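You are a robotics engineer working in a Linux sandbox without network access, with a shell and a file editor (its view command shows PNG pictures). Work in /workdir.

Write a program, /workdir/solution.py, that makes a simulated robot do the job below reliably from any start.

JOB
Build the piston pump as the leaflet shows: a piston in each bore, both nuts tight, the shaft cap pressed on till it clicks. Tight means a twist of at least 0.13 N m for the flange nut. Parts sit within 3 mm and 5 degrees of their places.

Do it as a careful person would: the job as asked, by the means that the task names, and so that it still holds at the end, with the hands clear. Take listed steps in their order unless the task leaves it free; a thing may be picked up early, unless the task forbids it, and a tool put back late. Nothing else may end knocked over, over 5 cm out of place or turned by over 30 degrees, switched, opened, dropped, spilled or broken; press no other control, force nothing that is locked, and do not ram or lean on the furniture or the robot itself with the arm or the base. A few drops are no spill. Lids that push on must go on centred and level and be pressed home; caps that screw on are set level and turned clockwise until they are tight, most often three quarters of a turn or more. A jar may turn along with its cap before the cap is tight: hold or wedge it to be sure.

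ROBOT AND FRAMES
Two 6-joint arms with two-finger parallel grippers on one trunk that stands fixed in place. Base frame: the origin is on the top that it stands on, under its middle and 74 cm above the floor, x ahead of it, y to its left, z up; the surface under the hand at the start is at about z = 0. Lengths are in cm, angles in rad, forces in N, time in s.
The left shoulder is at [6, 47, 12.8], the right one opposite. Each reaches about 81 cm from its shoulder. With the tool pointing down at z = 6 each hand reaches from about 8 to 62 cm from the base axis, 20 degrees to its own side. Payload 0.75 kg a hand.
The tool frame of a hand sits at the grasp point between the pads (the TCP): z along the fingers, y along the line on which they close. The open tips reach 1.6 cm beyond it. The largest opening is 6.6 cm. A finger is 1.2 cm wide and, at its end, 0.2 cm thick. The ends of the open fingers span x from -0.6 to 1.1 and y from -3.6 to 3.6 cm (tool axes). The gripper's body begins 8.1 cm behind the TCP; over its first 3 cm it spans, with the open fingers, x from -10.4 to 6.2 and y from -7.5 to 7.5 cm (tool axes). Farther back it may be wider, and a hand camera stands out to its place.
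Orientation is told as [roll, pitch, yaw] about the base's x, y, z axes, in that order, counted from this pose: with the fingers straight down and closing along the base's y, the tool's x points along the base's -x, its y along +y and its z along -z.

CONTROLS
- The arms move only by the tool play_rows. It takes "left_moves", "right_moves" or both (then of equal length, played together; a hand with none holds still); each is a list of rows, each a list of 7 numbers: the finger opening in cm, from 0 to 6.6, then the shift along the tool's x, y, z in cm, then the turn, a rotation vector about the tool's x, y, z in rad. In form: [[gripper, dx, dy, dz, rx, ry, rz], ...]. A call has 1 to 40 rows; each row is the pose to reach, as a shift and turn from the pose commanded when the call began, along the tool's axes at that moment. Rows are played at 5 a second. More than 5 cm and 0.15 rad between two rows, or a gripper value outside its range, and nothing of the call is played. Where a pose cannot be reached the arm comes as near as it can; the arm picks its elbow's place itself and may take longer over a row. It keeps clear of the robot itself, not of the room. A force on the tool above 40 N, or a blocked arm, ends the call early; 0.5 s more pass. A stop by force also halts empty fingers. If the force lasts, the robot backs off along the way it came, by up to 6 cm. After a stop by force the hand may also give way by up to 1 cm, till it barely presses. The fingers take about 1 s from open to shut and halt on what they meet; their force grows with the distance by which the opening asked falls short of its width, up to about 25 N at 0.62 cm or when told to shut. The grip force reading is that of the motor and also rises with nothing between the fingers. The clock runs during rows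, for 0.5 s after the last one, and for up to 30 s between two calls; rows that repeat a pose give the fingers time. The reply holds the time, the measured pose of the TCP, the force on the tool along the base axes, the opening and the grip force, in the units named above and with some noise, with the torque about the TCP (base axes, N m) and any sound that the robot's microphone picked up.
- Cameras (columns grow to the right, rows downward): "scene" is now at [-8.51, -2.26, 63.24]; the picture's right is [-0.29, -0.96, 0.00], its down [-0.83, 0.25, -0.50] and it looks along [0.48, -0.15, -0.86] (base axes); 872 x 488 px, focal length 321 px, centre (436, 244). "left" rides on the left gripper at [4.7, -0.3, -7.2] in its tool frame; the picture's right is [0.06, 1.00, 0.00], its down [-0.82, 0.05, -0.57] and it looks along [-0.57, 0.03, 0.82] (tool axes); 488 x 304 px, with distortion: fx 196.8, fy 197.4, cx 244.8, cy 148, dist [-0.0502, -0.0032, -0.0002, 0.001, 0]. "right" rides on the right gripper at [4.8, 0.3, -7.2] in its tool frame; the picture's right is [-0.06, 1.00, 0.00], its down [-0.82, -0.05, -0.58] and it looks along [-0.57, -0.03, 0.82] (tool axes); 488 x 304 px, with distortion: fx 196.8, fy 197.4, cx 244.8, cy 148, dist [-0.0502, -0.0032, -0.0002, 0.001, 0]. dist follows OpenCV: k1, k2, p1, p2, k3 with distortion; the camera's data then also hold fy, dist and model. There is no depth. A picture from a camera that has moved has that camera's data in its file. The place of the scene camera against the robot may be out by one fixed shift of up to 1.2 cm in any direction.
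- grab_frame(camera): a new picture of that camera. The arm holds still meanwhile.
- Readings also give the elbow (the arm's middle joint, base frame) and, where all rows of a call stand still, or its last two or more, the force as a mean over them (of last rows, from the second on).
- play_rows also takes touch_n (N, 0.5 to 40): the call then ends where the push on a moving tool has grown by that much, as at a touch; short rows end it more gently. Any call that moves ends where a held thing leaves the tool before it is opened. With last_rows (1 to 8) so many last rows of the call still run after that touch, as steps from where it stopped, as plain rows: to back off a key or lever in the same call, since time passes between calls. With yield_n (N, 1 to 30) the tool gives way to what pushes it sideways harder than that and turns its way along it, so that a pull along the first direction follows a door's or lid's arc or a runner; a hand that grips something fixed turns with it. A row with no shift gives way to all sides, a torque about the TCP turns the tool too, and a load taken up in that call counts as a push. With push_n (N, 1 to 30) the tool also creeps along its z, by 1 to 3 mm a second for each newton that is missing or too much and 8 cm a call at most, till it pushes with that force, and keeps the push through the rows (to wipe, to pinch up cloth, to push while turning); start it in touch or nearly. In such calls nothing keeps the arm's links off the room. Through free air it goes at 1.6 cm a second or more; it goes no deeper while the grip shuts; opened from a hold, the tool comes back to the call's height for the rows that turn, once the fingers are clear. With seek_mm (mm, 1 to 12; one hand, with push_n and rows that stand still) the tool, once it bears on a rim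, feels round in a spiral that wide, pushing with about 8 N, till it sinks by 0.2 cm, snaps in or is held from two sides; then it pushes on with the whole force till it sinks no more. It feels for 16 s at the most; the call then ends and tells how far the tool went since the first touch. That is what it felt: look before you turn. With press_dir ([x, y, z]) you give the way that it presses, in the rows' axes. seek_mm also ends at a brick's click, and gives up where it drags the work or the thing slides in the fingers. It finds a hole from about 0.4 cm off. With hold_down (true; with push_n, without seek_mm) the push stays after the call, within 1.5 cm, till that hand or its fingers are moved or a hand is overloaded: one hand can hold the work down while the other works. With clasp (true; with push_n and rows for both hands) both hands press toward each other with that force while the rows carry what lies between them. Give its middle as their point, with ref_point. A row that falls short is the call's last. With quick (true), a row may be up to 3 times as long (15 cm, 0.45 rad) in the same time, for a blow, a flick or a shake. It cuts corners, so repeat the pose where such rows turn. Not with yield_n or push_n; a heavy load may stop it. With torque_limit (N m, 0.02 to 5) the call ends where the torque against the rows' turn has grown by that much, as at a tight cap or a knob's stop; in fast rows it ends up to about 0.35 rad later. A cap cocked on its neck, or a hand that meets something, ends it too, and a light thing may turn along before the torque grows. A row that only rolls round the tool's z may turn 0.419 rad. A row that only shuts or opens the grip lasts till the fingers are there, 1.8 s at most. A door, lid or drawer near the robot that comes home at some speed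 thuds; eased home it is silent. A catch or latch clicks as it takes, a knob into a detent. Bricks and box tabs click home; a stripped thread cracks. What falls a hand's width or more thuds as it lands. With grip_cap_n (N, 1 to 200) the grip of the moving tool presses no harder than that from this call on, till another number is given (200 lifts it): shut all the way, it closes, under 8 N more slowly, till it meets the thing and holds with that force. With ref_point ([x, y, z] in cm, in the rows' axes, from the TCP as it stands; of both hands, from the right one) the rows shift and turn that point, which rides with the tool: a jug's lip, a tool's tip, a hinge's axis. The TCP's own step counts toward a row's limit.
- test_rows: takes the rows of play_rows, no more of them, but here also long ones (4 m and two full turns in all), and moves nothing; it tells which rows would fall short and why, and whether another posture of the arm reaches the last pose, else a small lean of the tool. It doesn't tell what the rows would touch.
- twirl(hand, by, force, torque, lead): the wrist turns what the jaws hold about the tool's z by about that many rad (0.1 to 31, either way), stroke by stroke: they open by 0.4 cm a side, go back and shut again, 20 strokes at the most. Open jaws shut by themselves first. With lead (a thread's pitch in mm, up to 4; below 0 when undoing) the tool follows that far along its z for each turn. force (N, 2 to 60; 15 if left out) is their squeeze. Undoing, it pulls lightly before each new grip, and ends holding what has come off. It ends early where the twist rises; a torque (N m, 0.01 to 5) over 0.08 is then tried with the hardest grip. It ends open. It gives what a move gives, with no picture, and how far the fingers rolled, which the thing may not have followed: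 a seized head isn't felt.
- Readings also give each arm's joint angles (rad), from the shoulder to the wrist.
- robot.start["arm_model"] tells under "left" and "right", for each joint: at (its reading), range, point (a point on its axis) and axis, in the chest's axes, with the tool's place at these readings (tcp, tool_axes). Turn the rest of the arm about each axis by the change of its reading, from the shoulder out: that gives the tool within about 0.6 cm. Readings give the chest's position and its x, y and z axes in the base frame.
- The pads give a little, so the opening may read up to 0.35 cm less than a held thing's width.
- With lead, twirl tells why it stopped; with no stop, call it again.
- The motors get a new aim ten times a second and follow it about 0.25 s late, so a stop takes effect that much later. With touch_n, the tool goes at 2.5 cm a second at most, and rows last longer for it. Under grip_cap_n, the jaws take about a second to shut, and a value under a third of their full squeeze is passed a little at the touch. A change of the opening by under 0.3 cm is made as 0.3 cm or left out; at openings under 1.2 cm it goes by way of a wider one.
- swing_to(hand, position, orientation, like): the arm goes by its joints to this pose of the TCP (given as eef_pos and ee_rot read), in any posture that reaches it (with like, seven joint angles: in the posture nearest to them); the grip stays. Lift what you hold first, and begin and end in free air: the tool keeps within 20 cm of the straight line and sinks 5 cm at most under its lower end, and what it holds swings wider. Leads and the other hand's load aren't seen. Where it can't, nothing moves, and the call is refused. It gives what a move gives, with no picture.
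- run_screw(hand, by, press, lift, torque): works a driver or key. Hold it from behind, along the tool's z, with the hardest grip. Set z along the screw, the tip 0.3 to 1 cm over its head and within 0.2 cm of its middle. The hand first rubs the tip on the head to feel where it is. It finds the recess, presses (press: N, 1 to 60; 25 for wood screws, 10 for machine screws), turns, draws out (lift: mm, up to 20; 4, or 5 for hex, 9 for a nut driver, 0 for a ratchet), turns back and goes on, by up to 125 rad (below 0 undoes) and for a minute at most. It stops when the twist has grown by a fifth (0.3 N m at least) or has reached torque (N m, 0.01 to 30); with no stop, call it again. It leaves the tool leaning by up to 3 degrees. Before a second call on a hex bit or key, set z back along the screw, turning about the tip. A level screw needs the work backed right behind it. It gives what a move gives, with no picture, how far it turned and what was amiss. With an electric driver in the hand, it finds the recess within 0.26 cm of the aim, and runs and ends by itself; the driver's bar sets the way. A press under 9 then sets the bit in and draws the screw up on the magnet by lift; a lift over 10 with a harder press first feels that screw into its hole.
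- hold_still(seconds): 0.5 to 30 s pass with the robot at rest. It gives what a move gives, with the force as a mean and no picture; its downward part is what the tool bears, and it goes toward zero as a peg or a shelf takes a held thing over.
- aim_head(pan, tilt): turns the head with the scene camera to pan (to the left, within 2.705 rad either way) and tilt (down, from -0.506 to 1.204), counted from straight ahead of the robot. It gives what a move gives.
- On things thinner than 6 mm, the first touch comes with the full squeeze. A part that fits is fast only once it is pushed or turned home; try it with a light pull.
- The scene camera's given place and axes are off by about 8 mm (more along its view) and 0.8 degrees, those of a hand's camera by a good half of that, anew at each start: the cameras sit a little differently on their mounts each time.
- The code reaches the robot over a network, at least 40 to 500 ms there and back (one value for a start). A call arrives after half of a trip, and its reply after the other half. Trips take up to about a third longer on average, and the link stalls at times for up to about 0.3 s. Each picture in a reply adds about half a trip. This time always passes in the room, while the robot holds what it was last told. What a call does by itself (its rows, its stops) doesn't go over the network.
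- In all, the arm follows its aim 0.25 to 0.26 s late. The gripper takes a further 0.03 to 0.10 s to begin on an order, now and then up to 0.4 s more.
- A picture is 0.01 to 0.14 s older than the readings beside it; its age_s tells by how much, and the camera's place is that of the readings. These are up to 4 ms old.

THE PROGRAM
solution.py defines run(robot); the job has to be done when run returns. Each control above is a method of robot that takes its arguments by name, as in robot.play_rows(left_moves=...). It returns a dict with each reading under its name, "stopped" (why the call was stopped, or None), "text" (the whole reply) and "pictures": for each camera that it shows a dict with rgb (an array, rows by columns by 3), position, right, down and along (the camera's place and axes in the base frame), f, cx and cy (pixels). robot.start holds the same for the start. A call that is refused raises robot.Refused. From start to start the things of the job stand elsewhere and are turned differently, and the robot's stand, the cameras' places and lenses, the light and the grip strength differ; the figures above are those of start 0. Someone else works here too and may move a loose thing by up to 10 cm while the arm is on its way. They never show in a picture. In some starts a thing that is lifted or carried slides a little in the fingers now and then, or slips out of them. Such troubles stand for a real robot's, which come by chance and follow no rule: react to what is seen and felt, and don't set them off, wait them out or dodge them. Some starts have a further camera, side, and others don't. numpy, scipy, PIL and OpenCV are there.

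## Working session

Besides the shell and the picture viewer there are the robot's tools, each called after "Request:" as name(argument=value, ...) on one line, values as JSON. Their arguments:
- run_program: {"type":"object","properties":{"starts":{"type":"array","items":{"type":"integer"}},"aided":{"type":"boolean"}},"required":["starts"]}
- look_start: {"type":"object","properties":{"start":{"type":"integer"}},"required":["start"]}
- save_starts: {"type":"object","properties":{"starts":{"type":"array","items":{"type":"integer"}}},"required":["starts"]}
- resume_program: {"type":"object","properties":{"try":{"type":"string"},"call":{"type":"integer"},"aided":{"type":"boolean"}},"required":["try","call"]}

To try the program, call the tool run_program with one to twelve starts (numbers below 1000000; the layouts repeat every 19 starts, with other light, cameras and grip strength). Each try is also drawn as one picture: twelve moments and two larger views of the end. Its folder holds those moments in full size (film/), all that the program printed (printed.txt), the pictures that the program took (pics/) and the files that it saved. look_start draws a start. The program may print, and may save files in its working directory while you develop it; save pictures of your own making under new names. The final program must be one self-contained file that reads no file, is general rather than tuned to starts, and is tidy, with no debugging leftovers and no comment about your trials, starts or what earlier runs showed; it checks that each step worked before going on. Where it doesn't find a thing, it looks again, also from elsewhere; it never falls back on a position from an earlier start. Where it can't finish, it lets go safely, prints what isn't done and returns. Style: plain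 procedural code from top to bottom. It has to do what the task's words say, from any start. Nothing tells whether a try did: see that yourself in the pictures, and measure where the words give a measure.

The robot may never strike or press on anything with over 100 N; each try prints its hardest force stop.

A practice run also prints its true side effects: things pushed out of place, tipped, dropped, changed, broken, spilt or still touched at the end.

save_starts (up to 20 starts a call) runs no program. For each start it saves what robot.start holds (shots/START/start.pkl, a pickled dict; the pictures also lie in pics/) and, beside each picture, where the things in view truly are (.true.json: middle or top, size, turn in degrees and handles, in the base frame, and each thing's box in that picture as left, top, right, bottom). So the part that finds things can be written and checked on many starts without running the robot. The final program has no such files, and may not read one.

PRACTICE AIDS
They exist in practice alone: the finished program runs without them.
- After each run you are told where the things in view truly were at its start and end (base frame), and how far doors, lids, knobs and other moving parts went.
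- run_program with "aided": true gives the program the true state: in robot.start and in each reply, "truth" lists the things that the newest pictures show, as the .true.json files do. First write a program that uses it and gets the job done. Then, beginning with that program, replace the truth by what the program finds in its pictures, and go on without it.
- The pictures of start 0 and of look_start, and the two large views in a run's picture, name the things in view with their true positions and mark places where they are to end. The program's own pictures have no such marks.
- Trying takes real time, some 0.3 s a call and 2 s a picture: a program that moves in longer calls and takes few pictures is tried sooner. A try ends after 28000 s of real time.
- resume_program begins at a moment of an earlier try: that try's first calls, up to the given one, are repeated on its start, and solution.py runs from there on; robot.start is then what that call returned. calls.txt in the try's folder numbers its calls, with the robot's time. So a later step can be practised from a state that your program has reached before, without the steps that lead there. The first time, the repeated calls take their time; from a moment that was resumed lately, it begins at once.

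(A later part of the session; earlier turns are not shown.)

```bash
cd /workdir/dev; cat src/a_geometry.py src/b_arm.py
```

```text
"""Assembles the piston pump with two arms and their hand cameras.

Every thing has an edge model. Fitting these models to the pictures feeds one Kalman filter, which holds the poses
of the things together with the errors of the arms and cameras. Lengths are in cm, angles in rad.
"""
from collections import namedtuple

import cv2
import numpy as np
from scipy.spatial.transform import Rotation

HANDS = ('left', 'right')
ARMS = {}
BODIES = {}
STATE = {}
TURN = 2 * np.pi
inv = np.linalg.inv
norm = np.linalg.norm


class Mishap(Exception):
    """The part that it names is not where it should be, and has to be found again."""


class Stuck(Exception):
    """The job cannot go on."""


# ---------------------------------------------------------------- poses

def frame(position=(0, 0, 0), rotation=(0, 0, 0)):
    pose = np.eye(4)
    pose[:3, :3] = cv2.Rodrigues(np.array(rotation, float))[0]
    pose[:3, 3] = position
    return pose


def upright(x=0.0, y=0.0, z=0.0, yaw=0.0):
    return frame((x, y, z), (0, 0, yaw))


def raised(pose, height):
    return upright(z=height) @ pose


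def twist(pose):
    return np.r_[pose[:3, 3], Rotation.from_matrix(pose[:3, :3]).as_rotvec()]


def adjoint(pose):
    turn = pose[:3, :3]
    return np.block([[turn, np.cross(pose[:3, 3], turn.T).T], [np.zeros((3, 3)), turn]])


def moved(pose, points):
    return points @ pose[:3, :3].T + pose[:3, 3]


def carried(pose, edges):
    return np.c_[moved(pose, edges[:, :3]), edges[:, 3:] @ pose[:3, :3].T]


def yaw_of(pose):
    return np.arctan2(pose[1, 0], pose[0, 0])


def lean_of(pose):
    return np.arccos(np.clip(pose[2, 2], -1, 1))


def levelled(pose):
    return upright(*pose[:3, 3], yaw_of(pose))


def wrapped(angle, period=TURN):
    return (angle + period / 2) % period - period / 2


def grid(xs, ys, zs):
    return np.stack(np.meshgrid(xs, ys, zs), -1).reshape(-1, 3)


def polar(radius, angle):
    return radius * np.cos(angle), radius * np.sin(angle)


# ---------------------------------------------------------------- shapes
# A shape is a list of pieces: ('edge', points with tangents), ('wall', an upright cylinder whose outline depends
# on the view) and ('solid', the faces of a convex volume, which hides edges and is kept clear of).

FACES = 22


def ring(radius, z, x=0.0, y=0.0, start=0.0, end=TURN):
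    count = int(np.clip(max(radius, 1.3) * (end - start) / 0.3, 6, 44))
    angle = start + (end - start) * (np.arange(count) + 0.5) / count
    cos, sin = np.cos(angle), np.sin(angle)
    return [('edge', np.c_[x + radius * cos, y + radius * sin, z + 0 * cos, -sin, cos, 0 * cos])]


def line(first, last, spacing=0.6):
    first, span = np.array(first, float), np.subtract(last, first)
    count = int(np.clip(norm(span) / spacing, 3, 28))
    share = (np.arange(count)[:, None] + 0.5) / count
    return [('edge', np.c_[first + share * span, np.tile(span / norm(span), (count, 1))])]


def outline(corners, z):
    return [piece for k in range(len(corners)) for piece in line((*corners[k - 1], z), (*corners[k], z))]


def solid(faces):
    faces = np.array(faces, float)
    return [('solid', np.resize(faces / norm(faces[:, :3], axis=1, keepdims=True), (FACES, 4)))]


def prism(angles, reaches, bottom, top, x=0.0, y=0.0):
    cos, sin = np.cos(angles), np.sin(angles)
    return solid([*np.c_[cos, sin, 0 * cos, reaches + x * cos + y * sin], (0, 0, 1, top), (0, 0, -1, -bottom)])


def cuboid(length, width, bottom, top, x=0.0, y=0.0):
    return prism(np.arange(4) * TURN / 4, np.array([length, width, length, width]) / 2, bottom, top, x, y)


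def block(length, width, bottom, top, x=0.0, y=0.0):
    corners = [(x + a * length / 2, y + b * width / 2) for a, b in ((-1, -1), (1, -1), (1, 1), (-1, 1))]
    return outline(corners, top) + cuboid(length, width, bottom, top, x, y)


def rod(radius, bottom, top, x=0.0, y=0.0):
    return [('wall', (x, y, radius, bottom, top))] + prism(np.arange(20) * TURN / 20, radius * 0.99, bottom, top, x, y)


def disc(radius, bottom, top, x=0.0, y=0.0):
    return rod(radius, bottom, top, x, y) + ring(radius, top, x, y) + ring(radius, bottom, x, y)


def seven_holes(radius, z):
    return [piece for k in range(7) for piece in ring(radius, z, *polar(BORE_CIRCLE, k * TURN / 7))]


def flange(bottom, top):
    bend = np.arccos((4.0 - 1.6) / STUD)
    pieces = []
    for z in (bottom, top):
        for side, base in ((1, 0.0), (-1, np.pi)):
            pieces += ring(1.6, z, side * STUD, 0, base - bend, base + bend)
            pieces += ring(4.0, z, 0, 0, base + bend, base + np.pi - bend)
            for flank in (base + bend, base - bend):
                x, y = polar(1.6, flank)
                pieces += line((*polar(4.0, flank), z), (side * STUD + x, y, z))
    half = np.array([-bend, -0.8, -0.4, 0, 0.4, 0.8, bend, 1.45, 1.69])
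    angles = np.r_[half, half + np.pi]
    return pieces + prism(angles, np.maximum(4.0, STUD * np.abs(np.cos(angles)) + 1.6) - 0.03, bottom, top)


def fingers(opening):
    pieces = []
    for side in (1, -1):
        y = opening / 2
        pieces += line((0.915, side * (y + 0.299), 1.4), (1.505, side * (y + 1.616), -1.6), 0.22)
        pieces += line((0.0, side * (y - 0.009), 1.628), (0.75, side * (y + 0.007), 1.66), 0.15)
        pieces += line((-0.195, side * (y + 0.019), 1.4), (-2.318, side * (y + 0.605), -4.4), 0.22)
        pieces += solid([(0, 0, 1, 1.6), (0, 0, -1, 7.0), (1, 0, 0.197, 1.17), (-1, 0, 0.366, 0.69),
                         (0, -side, -0.101, -y - 0.18), (0, side, 0.439, y + 0.89)])
        pieces += cuboid(2.6, 2.5, -7.0, -2.6, 1.3, side * (y + 1.7))
    return pieces


STUD = 6.8
BORE_CIRCLE = 2.1
PISTON_SOCKETS = [(-6, -2), (-2, -2), (2, -2), (6, -2), (-4, 2), (0, 2), (4, 2)]
HEXAGON = [polar(0.98, (k + 0.5) * TURN / 6) for k in range(6)]
SHAPES = {
    'base': block(22, 12, 0, 1.2) + flange(1.2, 4.0) + rod(0.79, 4.0, 5.5) + ring(0.66, 5.6)
    + [piece for x in (-1, 1) for piece in rod(0.49, 4.0, 6.9, x * STUD) + ring(0.41, 7.0, x * STUD)
       + cuboid(1.5, 2.0, 1.2, 2.8, x * 2.1, -4.2) + ring(0.75, 1.3, x * 10, 5) + ring(0.75, 1.3, x * 10, -5)],
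    'plate rack': block(25, 8, 0, 1.2) + [piece for x in (-8.5, 0, 8.5) for piece in rod(1.3, 1.2, 2.4, x)[1:]],
    'piston rack': block(17, 8.4, 0, 1.2) + [piece for at in PISTON_SOCKETS for piece in block(2.4, 2.4, 1.2, 3, *at)],
    'shaft rack': block(16, 9, 0, 1.2) + block(3.2, 3.2, 1.2, 4, 5.5, 2.2),
    'valve plate': disc(2.88, 0, 0.6) + ring(0.91, 0.6)
    + [piece for r in (1.83, 2.36) for a in (0, np.pi) for piece in ring(r, 0.6, start=a + 0.5, end=a + 2.6)],
    'barrel': disc(2.88, 0, 3.97) + rod(1.0, 4, 5) + ring(1.0, 5) + ring(0.87, 5) + seven_holes(0.6, 3.97),
    'collar': disc(1.49, 0, 0.9) + rod(1.25, 0.9, 1.4) + ring(1.25, 1.4) + ring(1.09, 1.4),
    'retainer': disc(2.88, 0, 0.4) + ring(1.325, 0.4) + seven_holes(0.61, 0.4),
    'piston': disc(0.79, 4.27, 4.7) + rod(0.52, 3.5, 4.27) + ring(0.48, 3.45) + disc(0.545, 0.03, 3.04),
    'shaft': rod(0.79, 0.1, 10.7) + ring(0.72, 10.78) + ring(0.75, 0.05),
    'thrust plate': disc(2.88, 0, 0.6) + ring(0.91, 0.6),
    'bearing': disc(1.74, 0, 1.1) + ring(0.87, 1.1) + ring(1.12, 1.1) + ring(1.43, 1.1),
    'housing': flange(0, 1.2) + disc(3.58, 1.2, 7.8) + disc(2.39, 7.8, 9.8) + ring(0.95, 9.8)
    + ring(0.54, 1.2, STUD) + ring(0.54, 1.2, -STUD),
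    'nut': rod(1.09, 0, 0.2) + ring(1.09, 0.2) + ring(0.5, 1.4) + prism(np.arange(6) * TURN / 6, 0.84, 0, 1.4)
    + outline(HEXAGON, 1.4) + [piece for corner in HEXAGON for piece in line((*corner, 0.3), (*corner, 1.3))],
    'cap': disc(1.09, 0, 1.9),
    'leaflet': [piece for x in (-21, 21) for piece in line((x, 0, 0), (x, 15.3, 26.4), 1.5)]
    + line((-21, 0, 0.1), (21, 0, 0.1), 1.5) + line((-21, 15.3, 26.4), (21, 15.3, 26.4), 1.5)
    + solid([(1, 0, 0, 21), (-1, 0, 0, 21), (0, 0, -1, 0), (0, 0, 1, 26.5), (0, -26.4, 15.3, 0), (0, 26.5, 3.7, 511)]),
}
# The flanks of lying steel mirror the table, so that it looks slimmer than it is.
SLIM = {'piston': rod(0.33, 0.03, 3.1) + ring(0.33, 0.03) + rod(0.5, 3.5, 4.27) + rod(0.76, 4.27, 4.7) + ring(0.76, 4.7),
        'shaft': disc(0.47, 0.1, 10.7)}
RACKS = {
    'plate rack': {'valve plate': (-8.5, 0, 2.4), 'retainer': (0, 0, 2.4), 'thrust plate': (8.5, 0, 2.4)},
    'piston rack': {f'piston {k + 1}': (*at, 1.2) for k, at in enumerate(PISTON_SOCKETS)},
    'shaft rack': {'collar': (-5.5, 2.2, 1.2), 'bearing': (0, 2.0, 1.2), 'shaft': (5.5, 2.2, 1.2),
                   'nut 1': (-5.5, -2.6, 1.2), 'nut 2': (-0.5, -2.6, 1.2), 'cap': (4.5, -2.8, 1.2)},
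}
# A part's width between the pads, the height at which they pinch it, how far the fingertips reach past that, the
# opening to come with, its own height, and how many turned poses of it look the same.
Part = namedtuple('Part', 'width pinch depth opening height symmetry')
ROUND = 42
PARTS = {'valve plate': Part(5.76, 0.35, 0.25, 6.6, 0.6, 2), 'barrel': Part(5.76, 3.1, 0.9, 6.6, 5.0, 7),
         'collar': Part(2.98, 0.6, 0.35, 4.0, 1.4, ROUND), 'retainer': Part(5.76, 0.2, 0.4, 6.6, 0.4, 7),
         'piston': Part(1.38, 4.48, 1.25, 3.0, 4.7, ROUND), 'shaft': Part(1.58, 7.4, 1.1, 2.8, 10.8, ROUND),
         'thrust plate': Part(5.76, 0.3, 0.4, 6.6, 0.6, ROUND), 'bearing': Part(3.48, 0.65, 0.4, 4.5, 1.1, ROUND),
         'housing': Part(4.78, 9.0, 0.8, 6.2, 9.8, 2), 'nut': Part(1.68, 0.9, 0.5, 2.8, 1.4, 6),
         'cap': Part(2.18, 1.3, 0.7, 3.2, 1.9, ROUND)}


def kind_of(name):
    return name.rstrip(' 1234567')


def part_of(name):
    return PARTS[kind_of(name)]


def pieces_of(shape, kind):
    return [data for sort, data in shape if sort == kind]


# ---------------------------------------------------------------- arm geometry

LOWEST = np.array([-2.95, -1.70, 0.10, -2.95, 0.15, -2.92])
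HIGHEST = np.array([2.95, 1.17, 3.00, 2.95, 2.15, 2.92])
POINTING_DOWN = np.diag([-1.0, 1.0, -1.0, 1.0])


def about_y(angle):
    cos, sin = np.cos(angle), np.sin(angle)
    return np.array([[cos, 0, sin], [0, 1, 0], [-sin, 0, cos]])


def about_z(angle):
    cos, sin = np.cos(angle), np.sin(angle)
    return np.array([[cos, -sin, 0], [sin, cos, 0], [0, 0, 1]])


def links(hand, q):
    """The tool's pose at these joint angles, with a point on each joint's axis and the axes."""
    upper = about_z(q[0]) @ about_y(q[1])
    fore = upper @ about_y(q[2]) @ about_z(q[3])
    tool = np.eye(4)
    tool[:3, :3] = fore @ about_y(q[4]) @ about_z(q[5])
    shoulder = ARMS[hand]['shoulder']
    elbow = shoulder + upper @ (6, 0, 30)
    wrist = elbow + 30 * fore[:, 2]
    tool[:3, 3] = wrist + 20 * tool[:3, 2]
    return (tool, np.array([shoulder, shoulder, elbow, wrist, wrist, wrist]),
            np.array([(0, 0, 1), upper[:, 1], upper[:, 1], fore[:, 2], fore[:, 1], tool[:3, 2]]))


def joints_for(hand, tool):
    wrist = tool[:3, 3] - 20 * tool[:3, 2] - ARMS[hand]['shoulder']
    upper, crank = np.hypot(6, 30), np.arctan2(6, 30)
    bend = np.arccos(np.clip((wrist @ wrist - upper ** 2 - 900) / (60 * upper), -1, 1))
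    waist = np.arctan2(wrist[1], wrist[0])
    rise = np.arctan2(np.hypot(*wrist[:2]), wrist[2]) - np.arctan2(30 * np.sin(bend), upper + 30 * np.cos(bend))
    rest = (about_z(waist) @ about_y(rise + bend)).T @ tool[:3, :3]
    return np.array([waist, rise - crank, bend + crank, np.arctan2(rest[1, 2], rest[0, 2]),
                     np.arccos(np.clip(rest[2, 2], -1, 1)), np.arctan2(rest[2, 1], -rest[2, 0])])


def in_range(q, margin=0.0):
    return bool(np.all(q > LOWEST + margin) and np.all(q < HIGHEST - margin) and q[2] > 0.45 + margin)


def error_terms(q):
    """How the eight error parameters (six offsets, and the sag of shoulder and elbow) show in the joints."""
    terms = np.eye(6, 8)
    terms[2, 7] = np.sin(q[1] + q[2]) - 0.8
    terms[1, 6] = np.sin(q[1] + 0.2) + 0.6 * terms[2, 7] - 0.4
    return terms


def true_tool(hand, q):
    """Where the tool truly is when the motors read q."""
    arm = ARMS[hand]
    tool = links(hand, q + error_terms(q) @ arm['errors'][:8])[0]
    return frame(arm['errors'][8:11]) @ tool @ frame(arm['errors'][11:14], arm['errors'][14:])


def motor_angles(hand, tool):
    """What the motors must read for the tool to be truly at this pose."""
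    errors = ARMS[hand]['errors']
    q = joints_for(hand, frame(-errors[8:11]) @ tool @ inv(frame(errors[11:14], errors[14:])))
    return q - error_terms(q) @ errors[:8]


def tool_pose(position, heading, tilt=0.0):
    """The tool at a position, its camera looking along the heading, its fingers tilted that way from straight down."""
    return upright(*position, heading) @ frame(rotation=(0, -tilt, 0)) @ POINTING_DOWN


def bearing_from(hand, point):
    shoulder = ARMS[hand]['shoulder']
    return np.arctan2(point[1] - shoulder[1], point[0] - shoulder[0])


def range_from(hand, point):
    return norm(point[:2] - ARMS[hand]['shoulder'][:2])


# ---------------------------------------------------------------- the filter

SLOT = 6
DRIFT = np.array([0.06, 0.06, 0.06, 0.003, 0.003, 0.003])
ARM_DOUBT = np.r_[0.015, 0.015, 0.015, 0.03, 0.03, 0.03, 0.008, 0.008, 0.6, 0.6, 0.6, DRIFT]
MOUNT_DOUBT = (0.3, 0.3, 0.55, 0.006, 0.006, 0.006)
MOUNTS = {'left': frame((4.76, -0.28, -7.15), (-0.4898, -0.4619, 1.4594)),
          'right': frame((4.76, 0.29, -7.15), (-0.4686, -0.4981, 1.5740))}


def new_slot(size):
    used = len(STATE['cov'])
    STATE['cov'] = np.pad(STATE['cov'], (0, size))
    return slice(used, used + size)


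def forget(slot, doubt):
    STATE['cov'][slot, :] = 0
    STATE['cov'][:, slot] = 0
    STATE['cov'][slot, slot] = np.diag(np.square(doubt))


def about(pose, doubt):
    """A doubt that is given in a frame which is placed relative to a body."""
    return adjoint(pose) * doubt


def loosen(name, doubt):
    slot, spread = BODIES[name]['slot'], np.diag(doubt) if np.ndim(doubt) == 1 else doubt
    STATE['cov'][slot, slot] += spread @ spread.T


def place_body(name, parent, pose, doubt):
    """Enters a body, or enters it anew, at a pose relative to its parent: another body, a hand or the room (None)."""
    slot = BODIES[name]['slot'] if name in BODIES else STATE['spare'].pop() if STATE['spare'] else new_slot(SLOT)
    BODIES[name] = {'parent': parent, 'pose': pose, 'slot': slot}
    forget(slot, doubt)


def pose_of(name):
    if name is None:
        return np.eye(4)
    if name in ARMS:
        return true_tool(name, ARMS[name]['q'])
    return pose_of(BODIES[name]['parent']) @ BODIES[name]['pose']


def sensitivity(name):
    """How a body's pose in the room changes with the filter's state."""
    if name is None:
        return np.zeros((6, len(STATE['cov'])))
    if name in BODIES:
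        result = sensitivity(BODIES[name]['parent'])
        result[:, BODIES[name]['slot']] += adjoint(pose_of(name))
        return result
    arm = ARMS[name]
    terms = error_terms(arm['q'])
    _, points, axes = links(name, arm['q'] + terms @ arm['errors'][:8])
    result = sensitivity(None)
    result[:, arm['slot']] = np.c_[np.c_[np.cross(points, axes), axes].T @ terms, np.eye(6, 3), adjoint(pose_of(name))]
    return result


def relative(name, other):
    """A body's pose as seen from another, how that changes with the state, and its covariance."""
    pose = pose_of(name)
    change = adjoint(inv(pose)) @ (sensitivity(name) - sensitivity(other))
    return inv(pose_of(other)) @ pose, change, change @ STATE['cov'] @ change.T + 1e-9 * np.eye(6)


def take_in(name, other, pose, cov):
    """Updates the filter with a better pose and covariance of one body relative to another."""
    _, change, prior = relative(name, other)
    gain = STATE['cov'] @ change.T @ inv(prior)
    for _ in range(3):
        step = gain @ twist(inv(pose_of(name)) @ pose_of(other) @ pose)
        for arm in ARMS.values():
            arm['errors'] = arm['errors'] + step[arm['slot']]
        for body in BODIES.values():
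            body['pose'] = body['pose'] @ frame(step[body['slot']][:3], step[body['slot']][3:])
    result = STATE['cov'] - gain @ (prior - cov) @ gain.T
    STATE['cov'] = (result + result.T) / 2


def let_drift(hand, keep):
    """The part of an arm's error that its model does not explain fades and is renewed as the arm moves."""
    arm = ARMS[hand]
    slot = slice(arm['slot'].stop - SLOT, arm['slot'].stop)
    arm['errors'][-SLOT:] *= keep
    STATE['cov'][slot, :] *= keep
    STATE['cov'][:, slot] *= keep
    STATE['cov'][slot, slot] += np.diag((1 - keep ** 2) * DRIFT ** 2)


def read_tool(reply, hand):
    turn = Rotation.from_euler('xyz', reply[hand + '_ee_rot']).as_rotvec()
    return frame(reply[hand + '_eef_pos'], turn) @ POINTING_DOWN


def note(reply):
    for hand, arm in ARMS.items():
        q = joints_for(hand, read_tool(reply, hand))
        let_drift(hand, np.exp(-0.002 - norm(q - arm['q']) / 0.5))
        arm['q'], arm['width'] = q, reply[hand + '_width']
    sounds = reply['text'].partition('heard:')[2]
    STATE['clicks'] += 'click' in sounds or 'snap' in sounds
    return reply


def begin(robot):
    start = robot.start
    BODIES.clear()
    STATE.update(robot=robot, cov=np.zeros((0, 0)), spare=[], clicks=0, busy=None, last_seen={}, leads=[], aimed=None,
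                 shunned=[], stock={'barrel', 'housing', *(part for parts in RACKS.values() for part in parts)})
    for hand in HANDS:
        arm = ARMS[hand] = {'shoulder': np.round(np.add(start['chest position'], start['arm_model'][hand]['point'][1]), 1),
                            'errors': np.zeros(len(ARM_DOUBT)), 'slot': new_slot(len(ARM_DOUBT)), 'trims': {},
                            'width': start[hand + '_width'], 'opening': OPEN, 'held': None, 'in step': False}
        tool = read_tool(start, hand)
        arm['q'] = arm['command'] = joints_for(hand, tool)
        arm['camera shift'] = start['pictures'][hand]['position'] - (tool @ MOUNTS[hand])[:3, 3]
        forget(arm['slot'], ARM_DOUBT)
        place_body(hand + ' camera', hand, MOUNTS[hand], MOUNT_DOUBT)
        place_body(hand + ' fingers', hand, np.eye(4), np.full(6, 1e-4))


# ---------------------------------------------------------------- moving

OPEN = 6.6
# How far a command has to lead its joint to lower or to raise the angle, and how that grows with the arm's reach.
LEAD = np.array([[-4, -32, -14, -4, -5, -4], [4, -2, 1, 4, 6, 4]]) / 1000
LEAD_PER_CM = np.array([[0, -0.85, 0, 0, 0, 0], [0, -0.4, 0, 0, 0, 0]]) / 1000
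ROWS_PER_CALL = 28


def rows_through(hand, commands, openings):
    """Pairs of opening and joint command, with steps that are too long for a row split up."""
    steps, last = [], ARMS[hand]['command']
    for opening, q in zip(openings, commands):
        change = twist(inv(links(hand, last)[0]) @ links(hand, q)[0])
        longest_turn = 0.4 if np.array_equal(q[:5], last[:5]) else 0.135
        count = 1 + int(max(norm(change[:3]) / 4.5, norm(change[3:]) / longest_turn))
        steps += [(opening, between) for between in np.linspace(last, q, count + 1)[1:]]
        last = q
    return steps


def has_let_slip(hand):
    arm = ARMS[hand]
    return arm['held'] and arm['width'] < part_of(arm['held']).width - 0.7


def send(hand, commands, openings=(), **options):
    """Plays joint commands as rows. The first rows may have openings of their own; the others have the arm's."""
    arm = ARMS[hand]
    steps = rows_through(hand, commands, [*openings] + [arm['opening']] * len(commands))
    while True:
        batch, steps = steps[:ROWS_PER_CALL], steps[ROWS_PER_CALL:]
        back = inv(links(hand, arm['command'])[0])
        rows = [[float(opening), *twist(back @ links(hand, q)[0]).tolist()] for opening, q in batch]
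        reply = note(STATE['robot'].play_rows(**{hand + '_moves': rows}, **options))
        arm['command'] = arm['q'] if reply['stopped'] else batch[-1][1]
        arm['in step'] &= not reply['stopped'] and 'out of reach' not in reply['text']
        if has_let_slip(hand):
            raise Mishap(arm['held'])
        if reply['stopped'] or not steps:
            return reply


def leads(hand, q):
    """The leads that lower, hold and raise each joint's angle in this posture."""
    lower, higher = LEAD + LEAD_PER_CM * (range_from(hand, links(hand, q)[1][3]) - 35)
    return np.array([lower, (lower + higher) / 2, higher])


def follow(hand, path, trim=0.0, **options):
    """Runs through joint angles, with each command leading its joint by what friction takes in that direction."""
    rest, way, commands = ARMS[hand]['q'], np.ones(6, int), []
    for q in path:
        going = np.abs(q - rest) > 0.0008
        way, rest = np.where(going, 2 * (q > rest), way), np.where(going, q, rest)
        commands.append(q + leads(hand, q)[way, np.arange(6)] + trim)
    return send(hand, commands, **options)


def timed(hand, path, speed):
    """Resamples a dense joint path into rows of at most that many cm, easing in and out."""
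    tools = [links(hand, q)[0] for q in path]
    steps = np.array([twist(inv(a) @ b) for a, b in zip(tools, tools[1:])])
    lengths = np.maximum(norm(steps[:, :3], axis=1) / speed, norm(steps[:, 3:], axis=1) / 0.095)
    along = np.r_[0, np.cumsum(lengths + 1e-9)]
    count = int(np.ceil(along[-1] + min(1.4, along[-1] * 0.7)))
    pace = np.minimum(1, 0.45 * np.minimum(np.arange(count) + 1, np.arange(count, 0, -1)))
    marks = np.cumsum(pace) / pace.sum() * along[-1]
    return np.array([np.interp(marks, along, column) for column in np.transpose(path)]).T


def straight(hand, first, last):
    """Joint angles along a straight line between two true poses of the tool."""
    change = twist(inv(first) @ last)
    count = 2 + int(max(norm(change[:3]), norm(change[3:]) * 15))
    return [motor_angles(hand, first @ frame(change[:3] * k, change[3:] * k)) for k in np.linspace(0, 1, count)]


def slide(hand, tool, speed=2.0):
    return follow(hand, timed(hand, straight(hand, pose_of(hand), tool), speed))


def set_grip(hand, opening):
    ARMS[hand]['opening'] = opening
    return send(hand, [ARMS[hand]['command']] * 2)


def get_in_step(hand):
    """Rows count from the commanded pose, which is known only roughly after a stop. A swing sets it exactly."""
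    arm = ARMS[hand]
    if arm['in step']:
        return
    q = np.clip(arm['q'], LOWEST, HIGHEST) - (0, 0.02, 0, 0, 0, 0)
    goal = links(hand, q)[0] @ POINTING_DOWN
    try:
        reply = note(STATE['robot'].swing_to(
            hand=hand, position=goal[:3, 3].tolist(), like=np.insert(q, 2, 0).tolist(),
            orientation=Rotation.from_matrix(goal[:3, :3]).as_euler('xyz').tolist()))
    except STATE['robot'].Refused:
        return
    arm['command'], arm['in step'] = arm['q'] if reply['stopped'] else q, not reply['stopped']
```

```bash
cd /workdir/dev; cat src/c_vision.py src/d_find.py
```

```text
# ---------------------------------------------------------------- fitting edge models to pictures

BORDER = np.array([26, 16])
RANDOM = np.random.default_rng(0)


def has_toppled(name):
    return not BODIES[name]['parent'] and is_lying(BODIES[name]['pose'])


def shape_of(name):
    if kind_of(name) in SLIM and has_toppled(name):
        return SLIM[kind_of(name)]
    if kind_of(name) in SHAPES:
        return SHAPES[kind_of(name)]
    return fingers(ARMS[BODIES[name]['parent']]['width']) if name.endswith('fingers') else []


def solids_of(names, origin):
    """The faces of these bodies' solids, in the frame whose pose is given."""
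    found = [np.zeros((0, FACES, 4))]
    for name in names:
        faces = np.array(pieces_of(shape_of(name), 'solid')).reshape(-1, FACES, 4)
        pose = inv(origin) @ pose_of(name)
        normals = faces[..., :3] @ pose[:3, :3].T
        found.append(np.dstack([normals, faces[..., 3] + normals @ pose[:3, 3]]))
    return np.concatenate(found)


def hidden(points, eye, solids, skip, grow):
    """Which points the solids hide from the eye. Each line of sight starts a little way off its point."""
    sight = eye - points
    start = points + skip * sight / norm(sight, axis=1, keepdims=True)
    normals = solids[..., :3].reshape(-1, 3).T.astype(np.float32)
    outside = start.astype(np.float32) @ normals - (solids[..., 3].ravel() + grow).astype(np.float32)
    rate = sight.astype(np.float32) @ normals
    crossing = (-outside / np.where(np.abs(rate) < 1e-6, 1e-6, rate)).reshape(len(points), -1, FACES)
    entering = (rate <= -1e-6).reshape(crossing.shape)
    return (np.where(entering, crossing, 0).max(2, initial=0) < np.where(entering, 1, crossing).min(2, initial=1)).any(1)


def edges_of(name, eye):
    """A body's edges as points with tangents, its outlines as seen from the eye included (all in its own frame)."""
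    shape, lying = shape_of(name), has_toppled(name)
    edges = pieces_of(shape, 'edge')
    for x, y, radius, bottom, top in pieces_of(shape, 'wall'):
        facing = np.arctan2(eye[1] - y, eye[0] - x)
        spread = np.arccos(radius / max(radius, np.hypot(eye[0] - x, eye[1] - y)))
        for angle in (facing + spread, facing - spread) if spread > 0.3 and (lying or top - bottom > 0.8) else ():
            foot = np.add((x, y), polar(radius, angle))
            edges += pieces_of(line((*foot, bottom), (*foot, top), 0.12 if lying else 0.4), 'edge')
    return np.vstack(edges)


def children(name):
    return [other for other, body in BODIES.items() if body['parent'] == name]


def project(view, points):
    return points[..., :2] / np.maximum(points[..., 2:], 1.0) * view['focal'] + view['centre']


def sample(image, pixels, how=cv2.INTER_LINEAR):
    return cv2.remap(image, pixels.astype(np.float32), None, how, borderMode=cv2.BORDER_CONSTANT)


def visible_edges(view, name):
    """The edges of a body, and for a rack those of its parts, that the picture should show; and their share of all."""
    origin = pose_of(name)
    camera = inv(origin) @ pose_of(view['camera'])
    group = [name] + (children(name) if name in RACKS else [])
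    edges = []
    for member in group:
        pose = inv(origin) @ pose_of(member)
        edges.append(carried(pose, edges_of(member, (inv(pose) @ camera)[:3, 3])))
    edges = np.vstack(edges)
    if not name.endswith('fingers'):
        edges = edges[~hidden(edges[:, :3], camera[:3, 3], solids_of(group, origin), 0.08, -0.01)]
    total = len(edges)
    points = moved(inv(camera), edges[:, :3])
    edges = edges[(points[:, 2] > 2) & (sample(view['valid'], project(view, points)[None])[0] > 0.99)]
    others = solids_of([other for other in BODIES if other not in group], origin)
    if len(edges):
        edges = edges[~hidden(edges[:, :3], camera[:3, 3], others, 0.35, 0.1)]
    return edges, len(edges) / max(total, 1)


def linearised(view, edges, pose):
    """The edges' pixels and unit normals, and how the pixels move with the body's pose."""
    points = moved(pose, edges[:, :3])
    scale = view['focal'][:, None] / points[:, 2, None, None]
    by_point = scale * np.concatenate([np.tile(np.eye(2), (len(points), 1, 1)), -points[:, :2, None] / points[:, 2:, None]], 2)
    by_shift = by_point @ pose[:3, :3]
    along = (by_shift @ edges[:, 3:, None])[..., 0]
    normals = np.c_[-along[:, 1], along[:, 0]] / (norm(along, axis=1, keepdims=True) + 1e-9)
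    return project(view, points), normals, np.concatenate([by_shift, np.cross(edges[:, None, :3], by_shift)], 2)


def doubled(normals):
    return np.stack([normals[..., 0] ** 2 - normals[..., 1] ** 2, 2 * normals[..., 0] * normals[..., 1]], -1)


def edge_field(view, blur):
    if blur not in view['fields']:
        view['fields'][blur] = cv2.GaussianBlur(view['fields'][0], (0, 0), blur)
    return view['fields'][blur]


def likely_poses(view, edges, pose, cov):
    """Samples poses from the prior and narrows them down to those whose edges fall on edges of the picture."""
    edges = edges[::1 + len(edges) // 220]
    _, normals, motion = linearised(view, edges, pose)
    stiffness = np.einsum('nki,nkj->ij', motion, motion) / len(edges)
    reach = np.sqrt(np.trace(stiffness @ cov))
    if reach < 0.8:
        return [pose]
    prior, weights = inv(cov), doubled(normals)
    trials = RANDOM.standard_normal((int(np.clip(reach * 150, 300, 2000)), 6)) @ np.linalg.cholesky(cov).T * 1.3
    blurs = [blur for blur in (4, 2.5, 1.5, 0.8) if blur < max(0.9, reach / 2.5)] + [0.8]
    for blur in blurs:
        points = edges[:, :3] + trials[:, None, :3] + np.cross(trials[:, None, 3:], edges[:, :3])
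        scores = (sample(edge_field(view, blur), project(view, moved(pose, points))) * weights).mean((1, 2))
        scores -= 0.0008 * np.einsum('ki,ij,kj->k', trials, prior, trials)
        best = []
        for trial in trials[np.argsort(-scores)[:200]]:
            gaps = np.array(best).reshape(-1, 6) - trial
            if len(best) < 16 and np.all(np.einsum('ki,ij,kj->k', gaps, stiffness, gaps) > (0.6 + blur / 2) ** 2):
                best.append(trial)
        step = np.linalg.cholesky(inv(3 * prior + 4 * stiffness / blur ** 2))
        trials = np.vstack([best, np.repeat(best, 30, 0) + RANDOM.standard_normal((len(best) * 30, 6)) @ step.T])
    return [pose] + [pose @ frame(trial[:3], trial[3:]) for trial in best[:4]]


def nearest_edges(view, pixels, normals, window):
    """How far along its normal each point finds an edge of the picture, and how clear that edge is."""
    steps = np.arange(-window - 1, window + 1.01, 0.5)
    strip = sample(view['image'], pixels[:, None] + normals[:, None] * steps[:, None], cv2.INTER_CUBIC)
    slope, steps = norm(strip[:, 2:] - strip[:, :-2], axis=2), steps[2:-2]
    before, middle, after = slope[:, :-2], slope[:, 1:-1], slope[:, 2:]
    merit = (middle >= before) * (middle > after) * np.sqrt(middle) * np.exp(-0.75 * (steps / window) ** 2)
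    pick = np.arange(len(pixels)), merit.argmax(1)
    bend = np.minimum(before[pick] - 2 * middle[pick] + after[pick], -1e-6)
    offsets = steps[pick[1]] + np.clip(0.25 * (before[pick] - after[pick]) / bend, -0.25, 0.25)
    agreement = (sample(view['fields'][0], (pixels + normals * offsets[:, None])[None])[0] * doubled(normals)).sum(1)
    return offsets, (merit[pick] > 0) * np.clip(1.6 * agreement - 0.1, 0, 1)


def refined(view, edges, pose, prior_pose, cov):
    """Pulls a pose onto the picture's edges. Gives its merit, the share of edges found, the pose and its covariance."""
    prior = inv(cov)
    worth = min(1, 50 / len(edges)) / 0.3 ** 2
    for window in (3, 2.5, 2, 2, 1.5):
        pixels, normals, motion = linearised(view, edges, pose)
        offsets, clarity = nearest_edges(view, pixels, normals, window)
        slopes = np.einsum('nk,nki->ni', normals, motion)
        away, step = twist(inv(prior_pose) @ pose), np.zeros(6)
        for _ in range(3):
            weights = worth * clarity / (1 + ((offsets - slopes @ step) / (0.35 * window)) ** 2)
            known = prior + slopes.T @ (slopes * weights[:, None])
            step = np.linalg.solve(known, slopes.T @ (weights * offsets) - prior @ away)
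        pose = pose @ frame(step[:3], step[3:])
    support = np.mean(clarity * np.exp(-((offsets - slopes @ step) / 0.9) ** 2))
    return support - 0.002 * (away + step) @ prior @ (away + step), support, pose, inv(known)


def best_fit(view, name, search=None):
    """Fits one body. The search for it spans the filter's doubt, or at most the given one."""
    edges, share = visible_edges(view, name)
    if len(edges) < 12:
        return {'merit': 0.0, 'support': 0.0, 'share': 0.0}
    pose, _, cov = relative(name, view['camera'])
    span = cov if search is None else inv(inv(cov) + np.diag(np.array(search) ** -2.0))
    fits = [refined(view, edges, guess, pose, cov) for guess in likely_poses(view, edges, pose, span)]
    return dict(zip(('merit', 'support', 'pose', 'cov'), max(fits, key=lambda found: found[0])), share=share, count=len(edges))


def fit(view, name, least=0.45, search=None):
    """Fits one body and, if enough of its edges are there, takes the result into the filter."""
    found = best_fit(view, name, search)
    if found['merit'] >= least:
        take_in(name, view['camera'], found['pose'], found['cov'])
    return found['merit'] >= least


def evidence(view):
    """How far a picture bears out the whole scene: edges that are there count for it, and missing ones against it."""
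    total = 0
    for name, body in BODIES.items():
        known = kind_of(name) in SHAPES and name != 'leaflet' and body['parent'] not in RACKS
        edges = visible_edges(view, name)[0] if known else []
        if len(edges):
            pixels, normals, _ = linearised(view, edges, inv(pose_of(view['camera'])) @ pose_of(name))
            offsets, clarity = nearest_edges(view, pixels, normals, 1.5)
            total += np.sum(clarity * np.exp(-(offsets / 0.9) ** 2) - 0.3)
    return total


def evidence_with(view, name, found):
    """The evidence with a body at a fitted pose. A body gains nothing here by borrowing the edges of another."""
    body = BODIES[name]
    pose, body['pose'] = body['pose'], inv(pose_of(body['parent'])) @ pose_of(view['camera']) @ found['pose']
    total, body['pose'] = evidence(view), pose
    return total


def track(view, name, *shifts):
    """Fits a body that may have shifted in one of these ways. It has, if that explains the picture clearly better."""
    found, cov = best_fit(view, name), STATE['cov']
    kept = cov
    for shift in shifts:
        STATE['cov'] = cov.copy()
        loosen(name, shift)
        shifted = best_fit(view, name)
        if shifted['merit'] > max(found['merit'] + 0.07, 0.45):
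            margin = 0.08 * found['count'] * (found['merit'] >= 0.4)
            if evidence_with(view, name, shifted) > evidence_with(view, name, found) + margin:
                found, kept = shifted, STATE['cov']
    STATE['cov'] = kept
    if found['merit'] >= 0.4:
        take_in(name, view['camera'], found['pose'], found['cov'])
    return found['merit'] >= 0.4


def view_of(hand, picture):
    """Undistorts a hand camera's picture and works out its edge directions."""
    axes = Rotation.from_matrix(np.transpose([picture['right'], picture['down'], picture['along']])).as_rotvec()
    ARMS[hand]['q'] = joints_for(hand, frame(picture['position'] - ARMS[hand]['camera shift'], axes) @ inv(MOUNTS[hand]))
    lens = np.array([[picture['f'], 0, picture['cx']], [0, picture.get('fy', picture['f']), picture['cy']], [0, 0, 1]])
    pinhole = lens.copy()
    pinhole[:2, 2] += BORDER
    rgb = np.asarray(picture['rgb'], np.float32)
    size = tuple((rgb.shape[1::-1] + 2 * BORDER).tolist())
    source = cv2.initUndistortRectifyMap(lens, np.array(picture.get('dist', np.zeros(5))), None, pinhole, size, cv2.CV_32FC2)[0]
    valid = cv2.erode(sample(np.ones(rgb.shape[:2], np.float32), source), np.ones((7, 7)))
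    image = cv2.GaussianBlur(cv2.remap(rgb, source, None, cv2.INTER_CUBIC, borderMode=cv2.BORDER_REPLICATE), (0, 0), 0.55)
    evened = 255 * (np.maximum(cv2.GaussianBlur(image, (0, 0), 0.5) + 12, 0) / 255) ** 0.7
    across, down = cv2.Sobel(evened, -1, 1, 0) / 8, cv2.Sobel(evened, -1, 0, 1) / 8
    field = np.dstack([(across ** 2 - down ** 2).sum(2), (2 * across * down).sum(2)])
    field *= (valid / ((across ** 2 + down ** 2).sum(2) + 6.0 ** 2))[..., None]
    return {'hand': hand, 'camera': hand + ' camera', 'q': ARMS[hand]['q'], 'image': image, 'valid': valid,
            'fields': {0: field}, 'focal': np.diag(pinhole)[:2], 'centre': pinhole[:2, 2]}


def look(hand):
    return view_of(hand, STATE['robot'].grab_frame(camera=hand)['pictures'][hand])


# ---------------------------------------------------------------- finding things

ON_TABLE = (5, 5, 0.02, 0.001, 0.001, 0.3)
IN_RACK = (0.05, 0.05, 0.02, 0.005, 0.005, 0.05)
SEATED = (0.06, 0.06, 0.03, 0.015, 0.015, 0.2)
GUIDED = (0.06, 0.06, 0.25, 0.012, 0.012, 0.2)
PERCHED = (0.08, 0.08, 0.15, 0.07, 0.07, 0.2)
NUDGED = np.array([0.5, 0.5, 0.02, 0.003, 0.003, 0.08])
PAINTED = {'base': ('blue', 22, 12), 'plate rack': ('green', 25, 8), 'piston rack': ('green', 17, 8.4),
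           'shaft rack': ('green', 16, 9)}
HUES = {'green': (80, 185), 'blue': (195, 240)}
LANDMARKS = (*PAINTED, 'barrel', 'housing')


def camera_of(view):
    return true_tool(view['hand'], view['q']) @ BODIES[view['camera']]['pose']


def on_plane(view, pixels, height):
    camera = pose_of(view['camera'])
    rays = np.c_[(pixels - view['centre']) / view['focal'], np.ones(len(pixels))] @ camera[:3, :3].T
    return camera[:3, 3] + rays * (height - camera[2, 3]) / np.minimum(rays[:, 2:], -0.01)


def in_work_area(points):
    return np.min([norm(points[..., :2] - arm['shoulder'][:2], axis=-1) for arm in ARMS.values()], 0) < 76


def painted(view, colour):
    hue, saturation, value = cv2.split(cv2.cvtColor(np.maximum(view['image'], 0), cv2.COLOR_RGB2HSV))
    mask = (hue > HUES[colour][0]) & (hue < HUES[colour][1]) & (saturation > 0.2) & (value > 35) & (view['valid'] > 0)
    return mask.astype(np.uint8)


def ends_painted(view, name, pose):
    """From -1 to 1: whether a rack's paint reaches to its ends and no farther. By their edges alone, the sockets of a
    rack that is turned round and shifted can fit nearly as well."""
    colour, length, width = PAINTED[name]
    mask, across = painted(view, colour).astype(np.float32), np.linspace(-0.4, 0.4, 7) * width
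    inside, outside = (moved(pose, grid(np.array([-1, 1]) * (length / 2 + beyond), across, (z,)))
                       for beyond, z in ((-0.6, 1.2), (0.8, 0)))
    return sample(mask, project(view, inside)[None]).mean() - sample(mask, project(view, outside)[None]).mean()


def patches(view, colour):
    """Patches of a paint as rectangles on the table: middle, direction, length and width."""
    mask = cv2.morphologyEx(painted(view, colour), cv2.MORPH_CLOSE, np.ones((3, 3)))
    found = []
    for contour in cv2.findContours(mask, cv2.RETR_EXTERNAL, cv2.CHAIN_APPROX_NONE)[0]:
        points = on_plane(view, contour[:, 0], 1.2)
        if cv2.contourArea(contour) > 150 and in_work_area(points).all():
            middle, sides, angle = cv2.minAreaRect(points[:, :2].astype(np.float32))
            if 4 < min(sides) < 18 and 8 < max(sides) < 31:
                found.append((np.array(middle), np.radians(angle + 90 * (sides[1] > sides[0])), max(sides), min(sides)))
    return found


def drop_body(name):
    for child in children(name):
        drop_body(child)
    STATE['spare'].append(BODIES.pop(name)['slot'])


def lose(name):
    """Forgets a thing that is not where it was, but not where to begin looking for it."""
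    STATE['leads'] = [lead for lead in STATE['leads'] if lead[1] != name]
    if name in BODIES:
        STATE['last_seen'].update(dict.fromkeys([name, *children(name)], pose_of(name)[:3, 3]))
        drop_body(name)


def enter(name, pose):
    """Enters a thing that stands on the table, a rack together with its parts."""
    place_body(name, None, pose, ON_TABLE)
    for part, position in RACKS.get(name, {}).items():
        if part in STATE['stock']:
            place_body(part, name, frame(position), IN_RACK)


def choose(view, guesses):
    """Tries (name, pose) guesses on a picture and keeps the best, if it is good and clearly the best at its place.
    Guesses that are nearly good enough become leads for a closer look."""
    results = []
    for name, pose in guesses:
        enter(name, pose)
        found = best_fit(view, name, (0.6, 0.6, 0.6, 0.03, 0.03, 0.05))
        drop_body(name)
        if found['merit'] > 0.38 and found['share'] > 0.6:
            bonus = 0.2 * ends_painted(view, name, found['pose']) if name in RACKS else 0
            results.append((found['merit'] + bonus, name, pose, found))
    results.sort(key=lambda result: -result[0])
    for rank, name, pose, found in results[:1]:
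        rivals = [other[0] for other in results if name in RACKS and norm(twist(inv(found['pose']) @ other[3]['pose'])) > 1.5]
        if found['merit'] > 0.5 and rank > max(rivals, default=0) + 0.08:
            enter(name, pose)
            take_in(name, view['camera'], found['pose'], found['cov'])
    STATE['leads'] += [(rank, name, pose[:3, 3]) for rank, name, pose, _ in results if name not in BODIES]


def seen_at(view, points, spots):
    """A body's points in the camera's frame, for each (x, y, z, yaw) spot in the room at which it may stand."""
    flat = np.exp(1j * spots[:, 3:]) * (points[:, 0] + 1j * points[:, 1])
    return moved(inv(camera_of(view)), np.dstack([flat.real, flat.imag, points[:, 2] + 0 * flat.real]) + spots[:, None, :3])


def agreement(view, edges, spots, blur):
    """How well the picture bears out these edges at each spot."""
    scores = [[]]
    for first in range(0, len(spots), 4000):
        points, ahead = (seen_at(view, edges[:, :3] + step * edges[:, 3:], spots[first:first + 4000]) for step in (0, 0.1))
        pixels = project(view, points)
        along = project(view, ahead) - pixels
        weights = -doubled(along / (norm(along, axis=2, keepdims=True) + 1e-9))
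        scores.append(((sample(edge_field(view, blur), pixels) * weights).sum(2) * (points[..., 2] > 2)).mean(1))
    return np.concatenate(scores)


def circles_of(edges):
    """The edges that stay the same as a part turns about its axis."""
    return edges[(np.abs((edges[:, :2] * edges[:, 3:5]).sum(1)) < 1e-6) & (edges[:, 5] == 0)]


def round_guesses(view, name, height=0.0):
    """Where on the table a round part may stand, judged by the circles on top of it."""
    rows, columns = np.mgrid[8:view['image'].shape[0] - 8:1.5, 8:view['image'].shape[1] - 8:1.5]
    edges = np.vstack(pieces_of(shape_of_kind(name), 'edge'))
    top = edges[:, 2].max()
    circles = circles_of(edges[edges[:, 2] > 0.75 * top])
    points = on_plane(view, np.c_[columns.ravel(), rows.ravel()], height + top)
    points = points[in_work_area(points) & (norm(points - pose_of(view['camera'])[:3, 3], axis=1) < 70)]
    spots = np.c_[points[:, :2], np.full(len(points), height), np.zeros(len(points))]
    circles = circles[::1 + len(circles) // 60]
    scores = agreement(view, circles, spots, 0.8)
    guesses = []
    while len(guesses) < 6 and scores.max(initial=0) > 0.2:
        spot = spots[scores.argmax()]
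        scores[norm(spots - spot, axis=1) < 1.5] = 0
        turned = spot + np.outer(np.arange(0, TURN / part_of(name).symmetry, 0.06), (0, 0, 0, 1))
        guesses.append(upright(*turned[agreement(view, edges[edges[:, 2] > 0], turned, 0.8).argmax()]))
    return guesses


def shape_of_kind(name):
    return SHAPES[kind_of(name)]


def places_of(names):
    return [pose_of(name)[:3, 3] for name in names if name in BODIES]


def is_near(point, places, distance):
    return any(norm(place[:2] - point[:2]) < distance for place in places)


def is_taken(point, name):
    """Whether something other than this thing stands at a place on the table."""
    return clearance(np.array([[*point[:2], 0.5]]), obstacles([name, 'leaflet'])[1:]) < 1


def survey(view):
    """Fits the things that are known and looks for the others."""
    loose = [name for name in LANDMARKS if name in BODIES and BODIES[name]['parent'] is None]
    shares = {name: visible_edges(view, name)[1] for name in loose}
    for name in sorted(loose, key=lambda known: (known not in PAINTED, -shares[known])):
        plain = shares[name] > 0.75 and norm(relative(name, view['camera'])[0][:3, 3]) < 55
        if shares[name] > 0.4 and not fit(view, name, 0.42) and plain and name != 'base' and not track(view, name, NUDGED):
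            lose(name)
    for colour in HUES:
        for middle, direction, length, width in patches(view, colour):
            names = [name for name, paint in PAINTED.items() if paint[0] == colour]
            missing = [name for name in names if name not in BODIES and not is_near(middle, places_of(names), 8)]
            # From above, the retainer on its rack looks like the barrel.
            if missing and 'barrel' in STATE['stock'] and is_near(middle, places_of(['barrel']), 5):
                drop_body('barrel')
            choose(view, [(name, upright(*middle, 0, direction + flip) @ upright(shift))
                          for name in missing for flip in (0, np.pi) for shift in (-2, 0, 2)
                          if -1.5 < length - PAINTED[name][1] < 3 and -1.2 < width - PAINTED[name][2] < 4])
            STATE['leads'] += [(0.3, name, np.array([*middle, 0])) for name in missing]
    for name in ('barrel', 'housing'):
        if name in loose and name in BODIES and name in STATE['stock'] and is_taken(pose_of(name)[:3, 3], name):
            drop_body(name)
        if name not in BODIES and name in STATE['stock']:
            choose(view, [(name, pose) for pose in round_guesses(view, name) if not is_taken(pose[:3, 3], name)])


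def print_map(view):
    """Positive where the picture shows printed paper, negative on bare floor and on colours."""
    _, saturation, value = cv2.split(cv2.cvtColor(np.maximum(view['image'], 0), cv2.COLOR_RGB2HSV))
    busy = cv2.blur((norm(view['fields'][0], axis=2) > 0.55).astype(np.float32), (13, 13))
    grey = np.clip((0.32 - cv2.GaussianBlur(saturation, (0, 0), 1.5)) / 0.06, 0, 1)
    rating = grey * np.clip(busy * 5 - 0.2, -0.2, 1) - (1 - grey)
    return cv2.GaussianBlur((rating * (value > 50) * view['valid']).astype(np.float32), (0, 0), 3)


def find_leaflet(views):
    """Finds the leaflet's stand, so that the arms can keep clear of it. It stands behind the pump's base."""
    base = pose_of('base')
    spots = np.mgrid[-45:46:2.5, 10:61:2.5, 0:1, -0.8:0.81:0.1].reshape(4, -1).T
    spots = np.c_[moved(base, spots[:, :3]), spots[:, 3] + yaw_of(base)]
    face = np.array([(x, 15.3 * up, 26.4 * up) for x in np.linspace(-19, 19, 6) for up in (0.08, 0.36, 0.64, 0.92)])
    edges = np.vstack(pieces_of(SHAPES['leaflet'], 'edge'))
    maps = [print_map(view) for view in views]
    for blur, keep, scatter in ((0, 100, 2.0), (4, 60, 1.2), (2.5, 20, 0.6), (1.5, 10, 0.3), (0.8, 1, 0)):
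        scores = 0
        for view, printed in zip(views, maps):
            points = seen_at(view, face, spots)
            scores += (sample(printed, project(view, points)) * (points[..., 2] > 2)).mean(1)
            scores += 1.5 * agreement(view, edges, spots, blur) if blur else 0
        spots = np.repeat(spots[np.argsort(-scores)[:keep]], 2000 // keep, 0)
        spots += RANDOM.standard_normal(spots.shape) * (1, 1, 0, 0.04) * scatter
    if scores.max() > 0.4:
        place_body('leaflet', 'base', inv(base) @ upright(*spots[0]), np.full(6, 1e-4))
    return scores.max() > 0.4


def face_base(views):
    """The base's outline is the same either way round. Its yellow ports tell its front."""
    ports = np.array([(x, y, 2.4) for x in (-2.1, 2.1) for y in (-4.9, -4.5, -4.1)])
    front = 0
    for view in views:
        for side in (1, -1):
            points = moved(inv(camera_of(view)) @ pose_of('base'), ports * (1, side, 1))
            red, green, blue = sample(view['image'], project(view, points)[None])[0].T
            front += side * np.sum(np.maximum(2 * green - red - blue - 25, 0) * (red > green) * (points[:, 2] > 2))
    if front < 0:
        slot, signs = BODIES['base']['slot'], np.array([-1, -1, 1, -1, -1, 1])
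        BODIES['base']['pose'] = BODIES['base']['pose'] @ upright(yaw=np.pi)
        STATE['cov'][slot, :] *= signs[:, None]
        STATE['cov'][:, slot] *= signs
```

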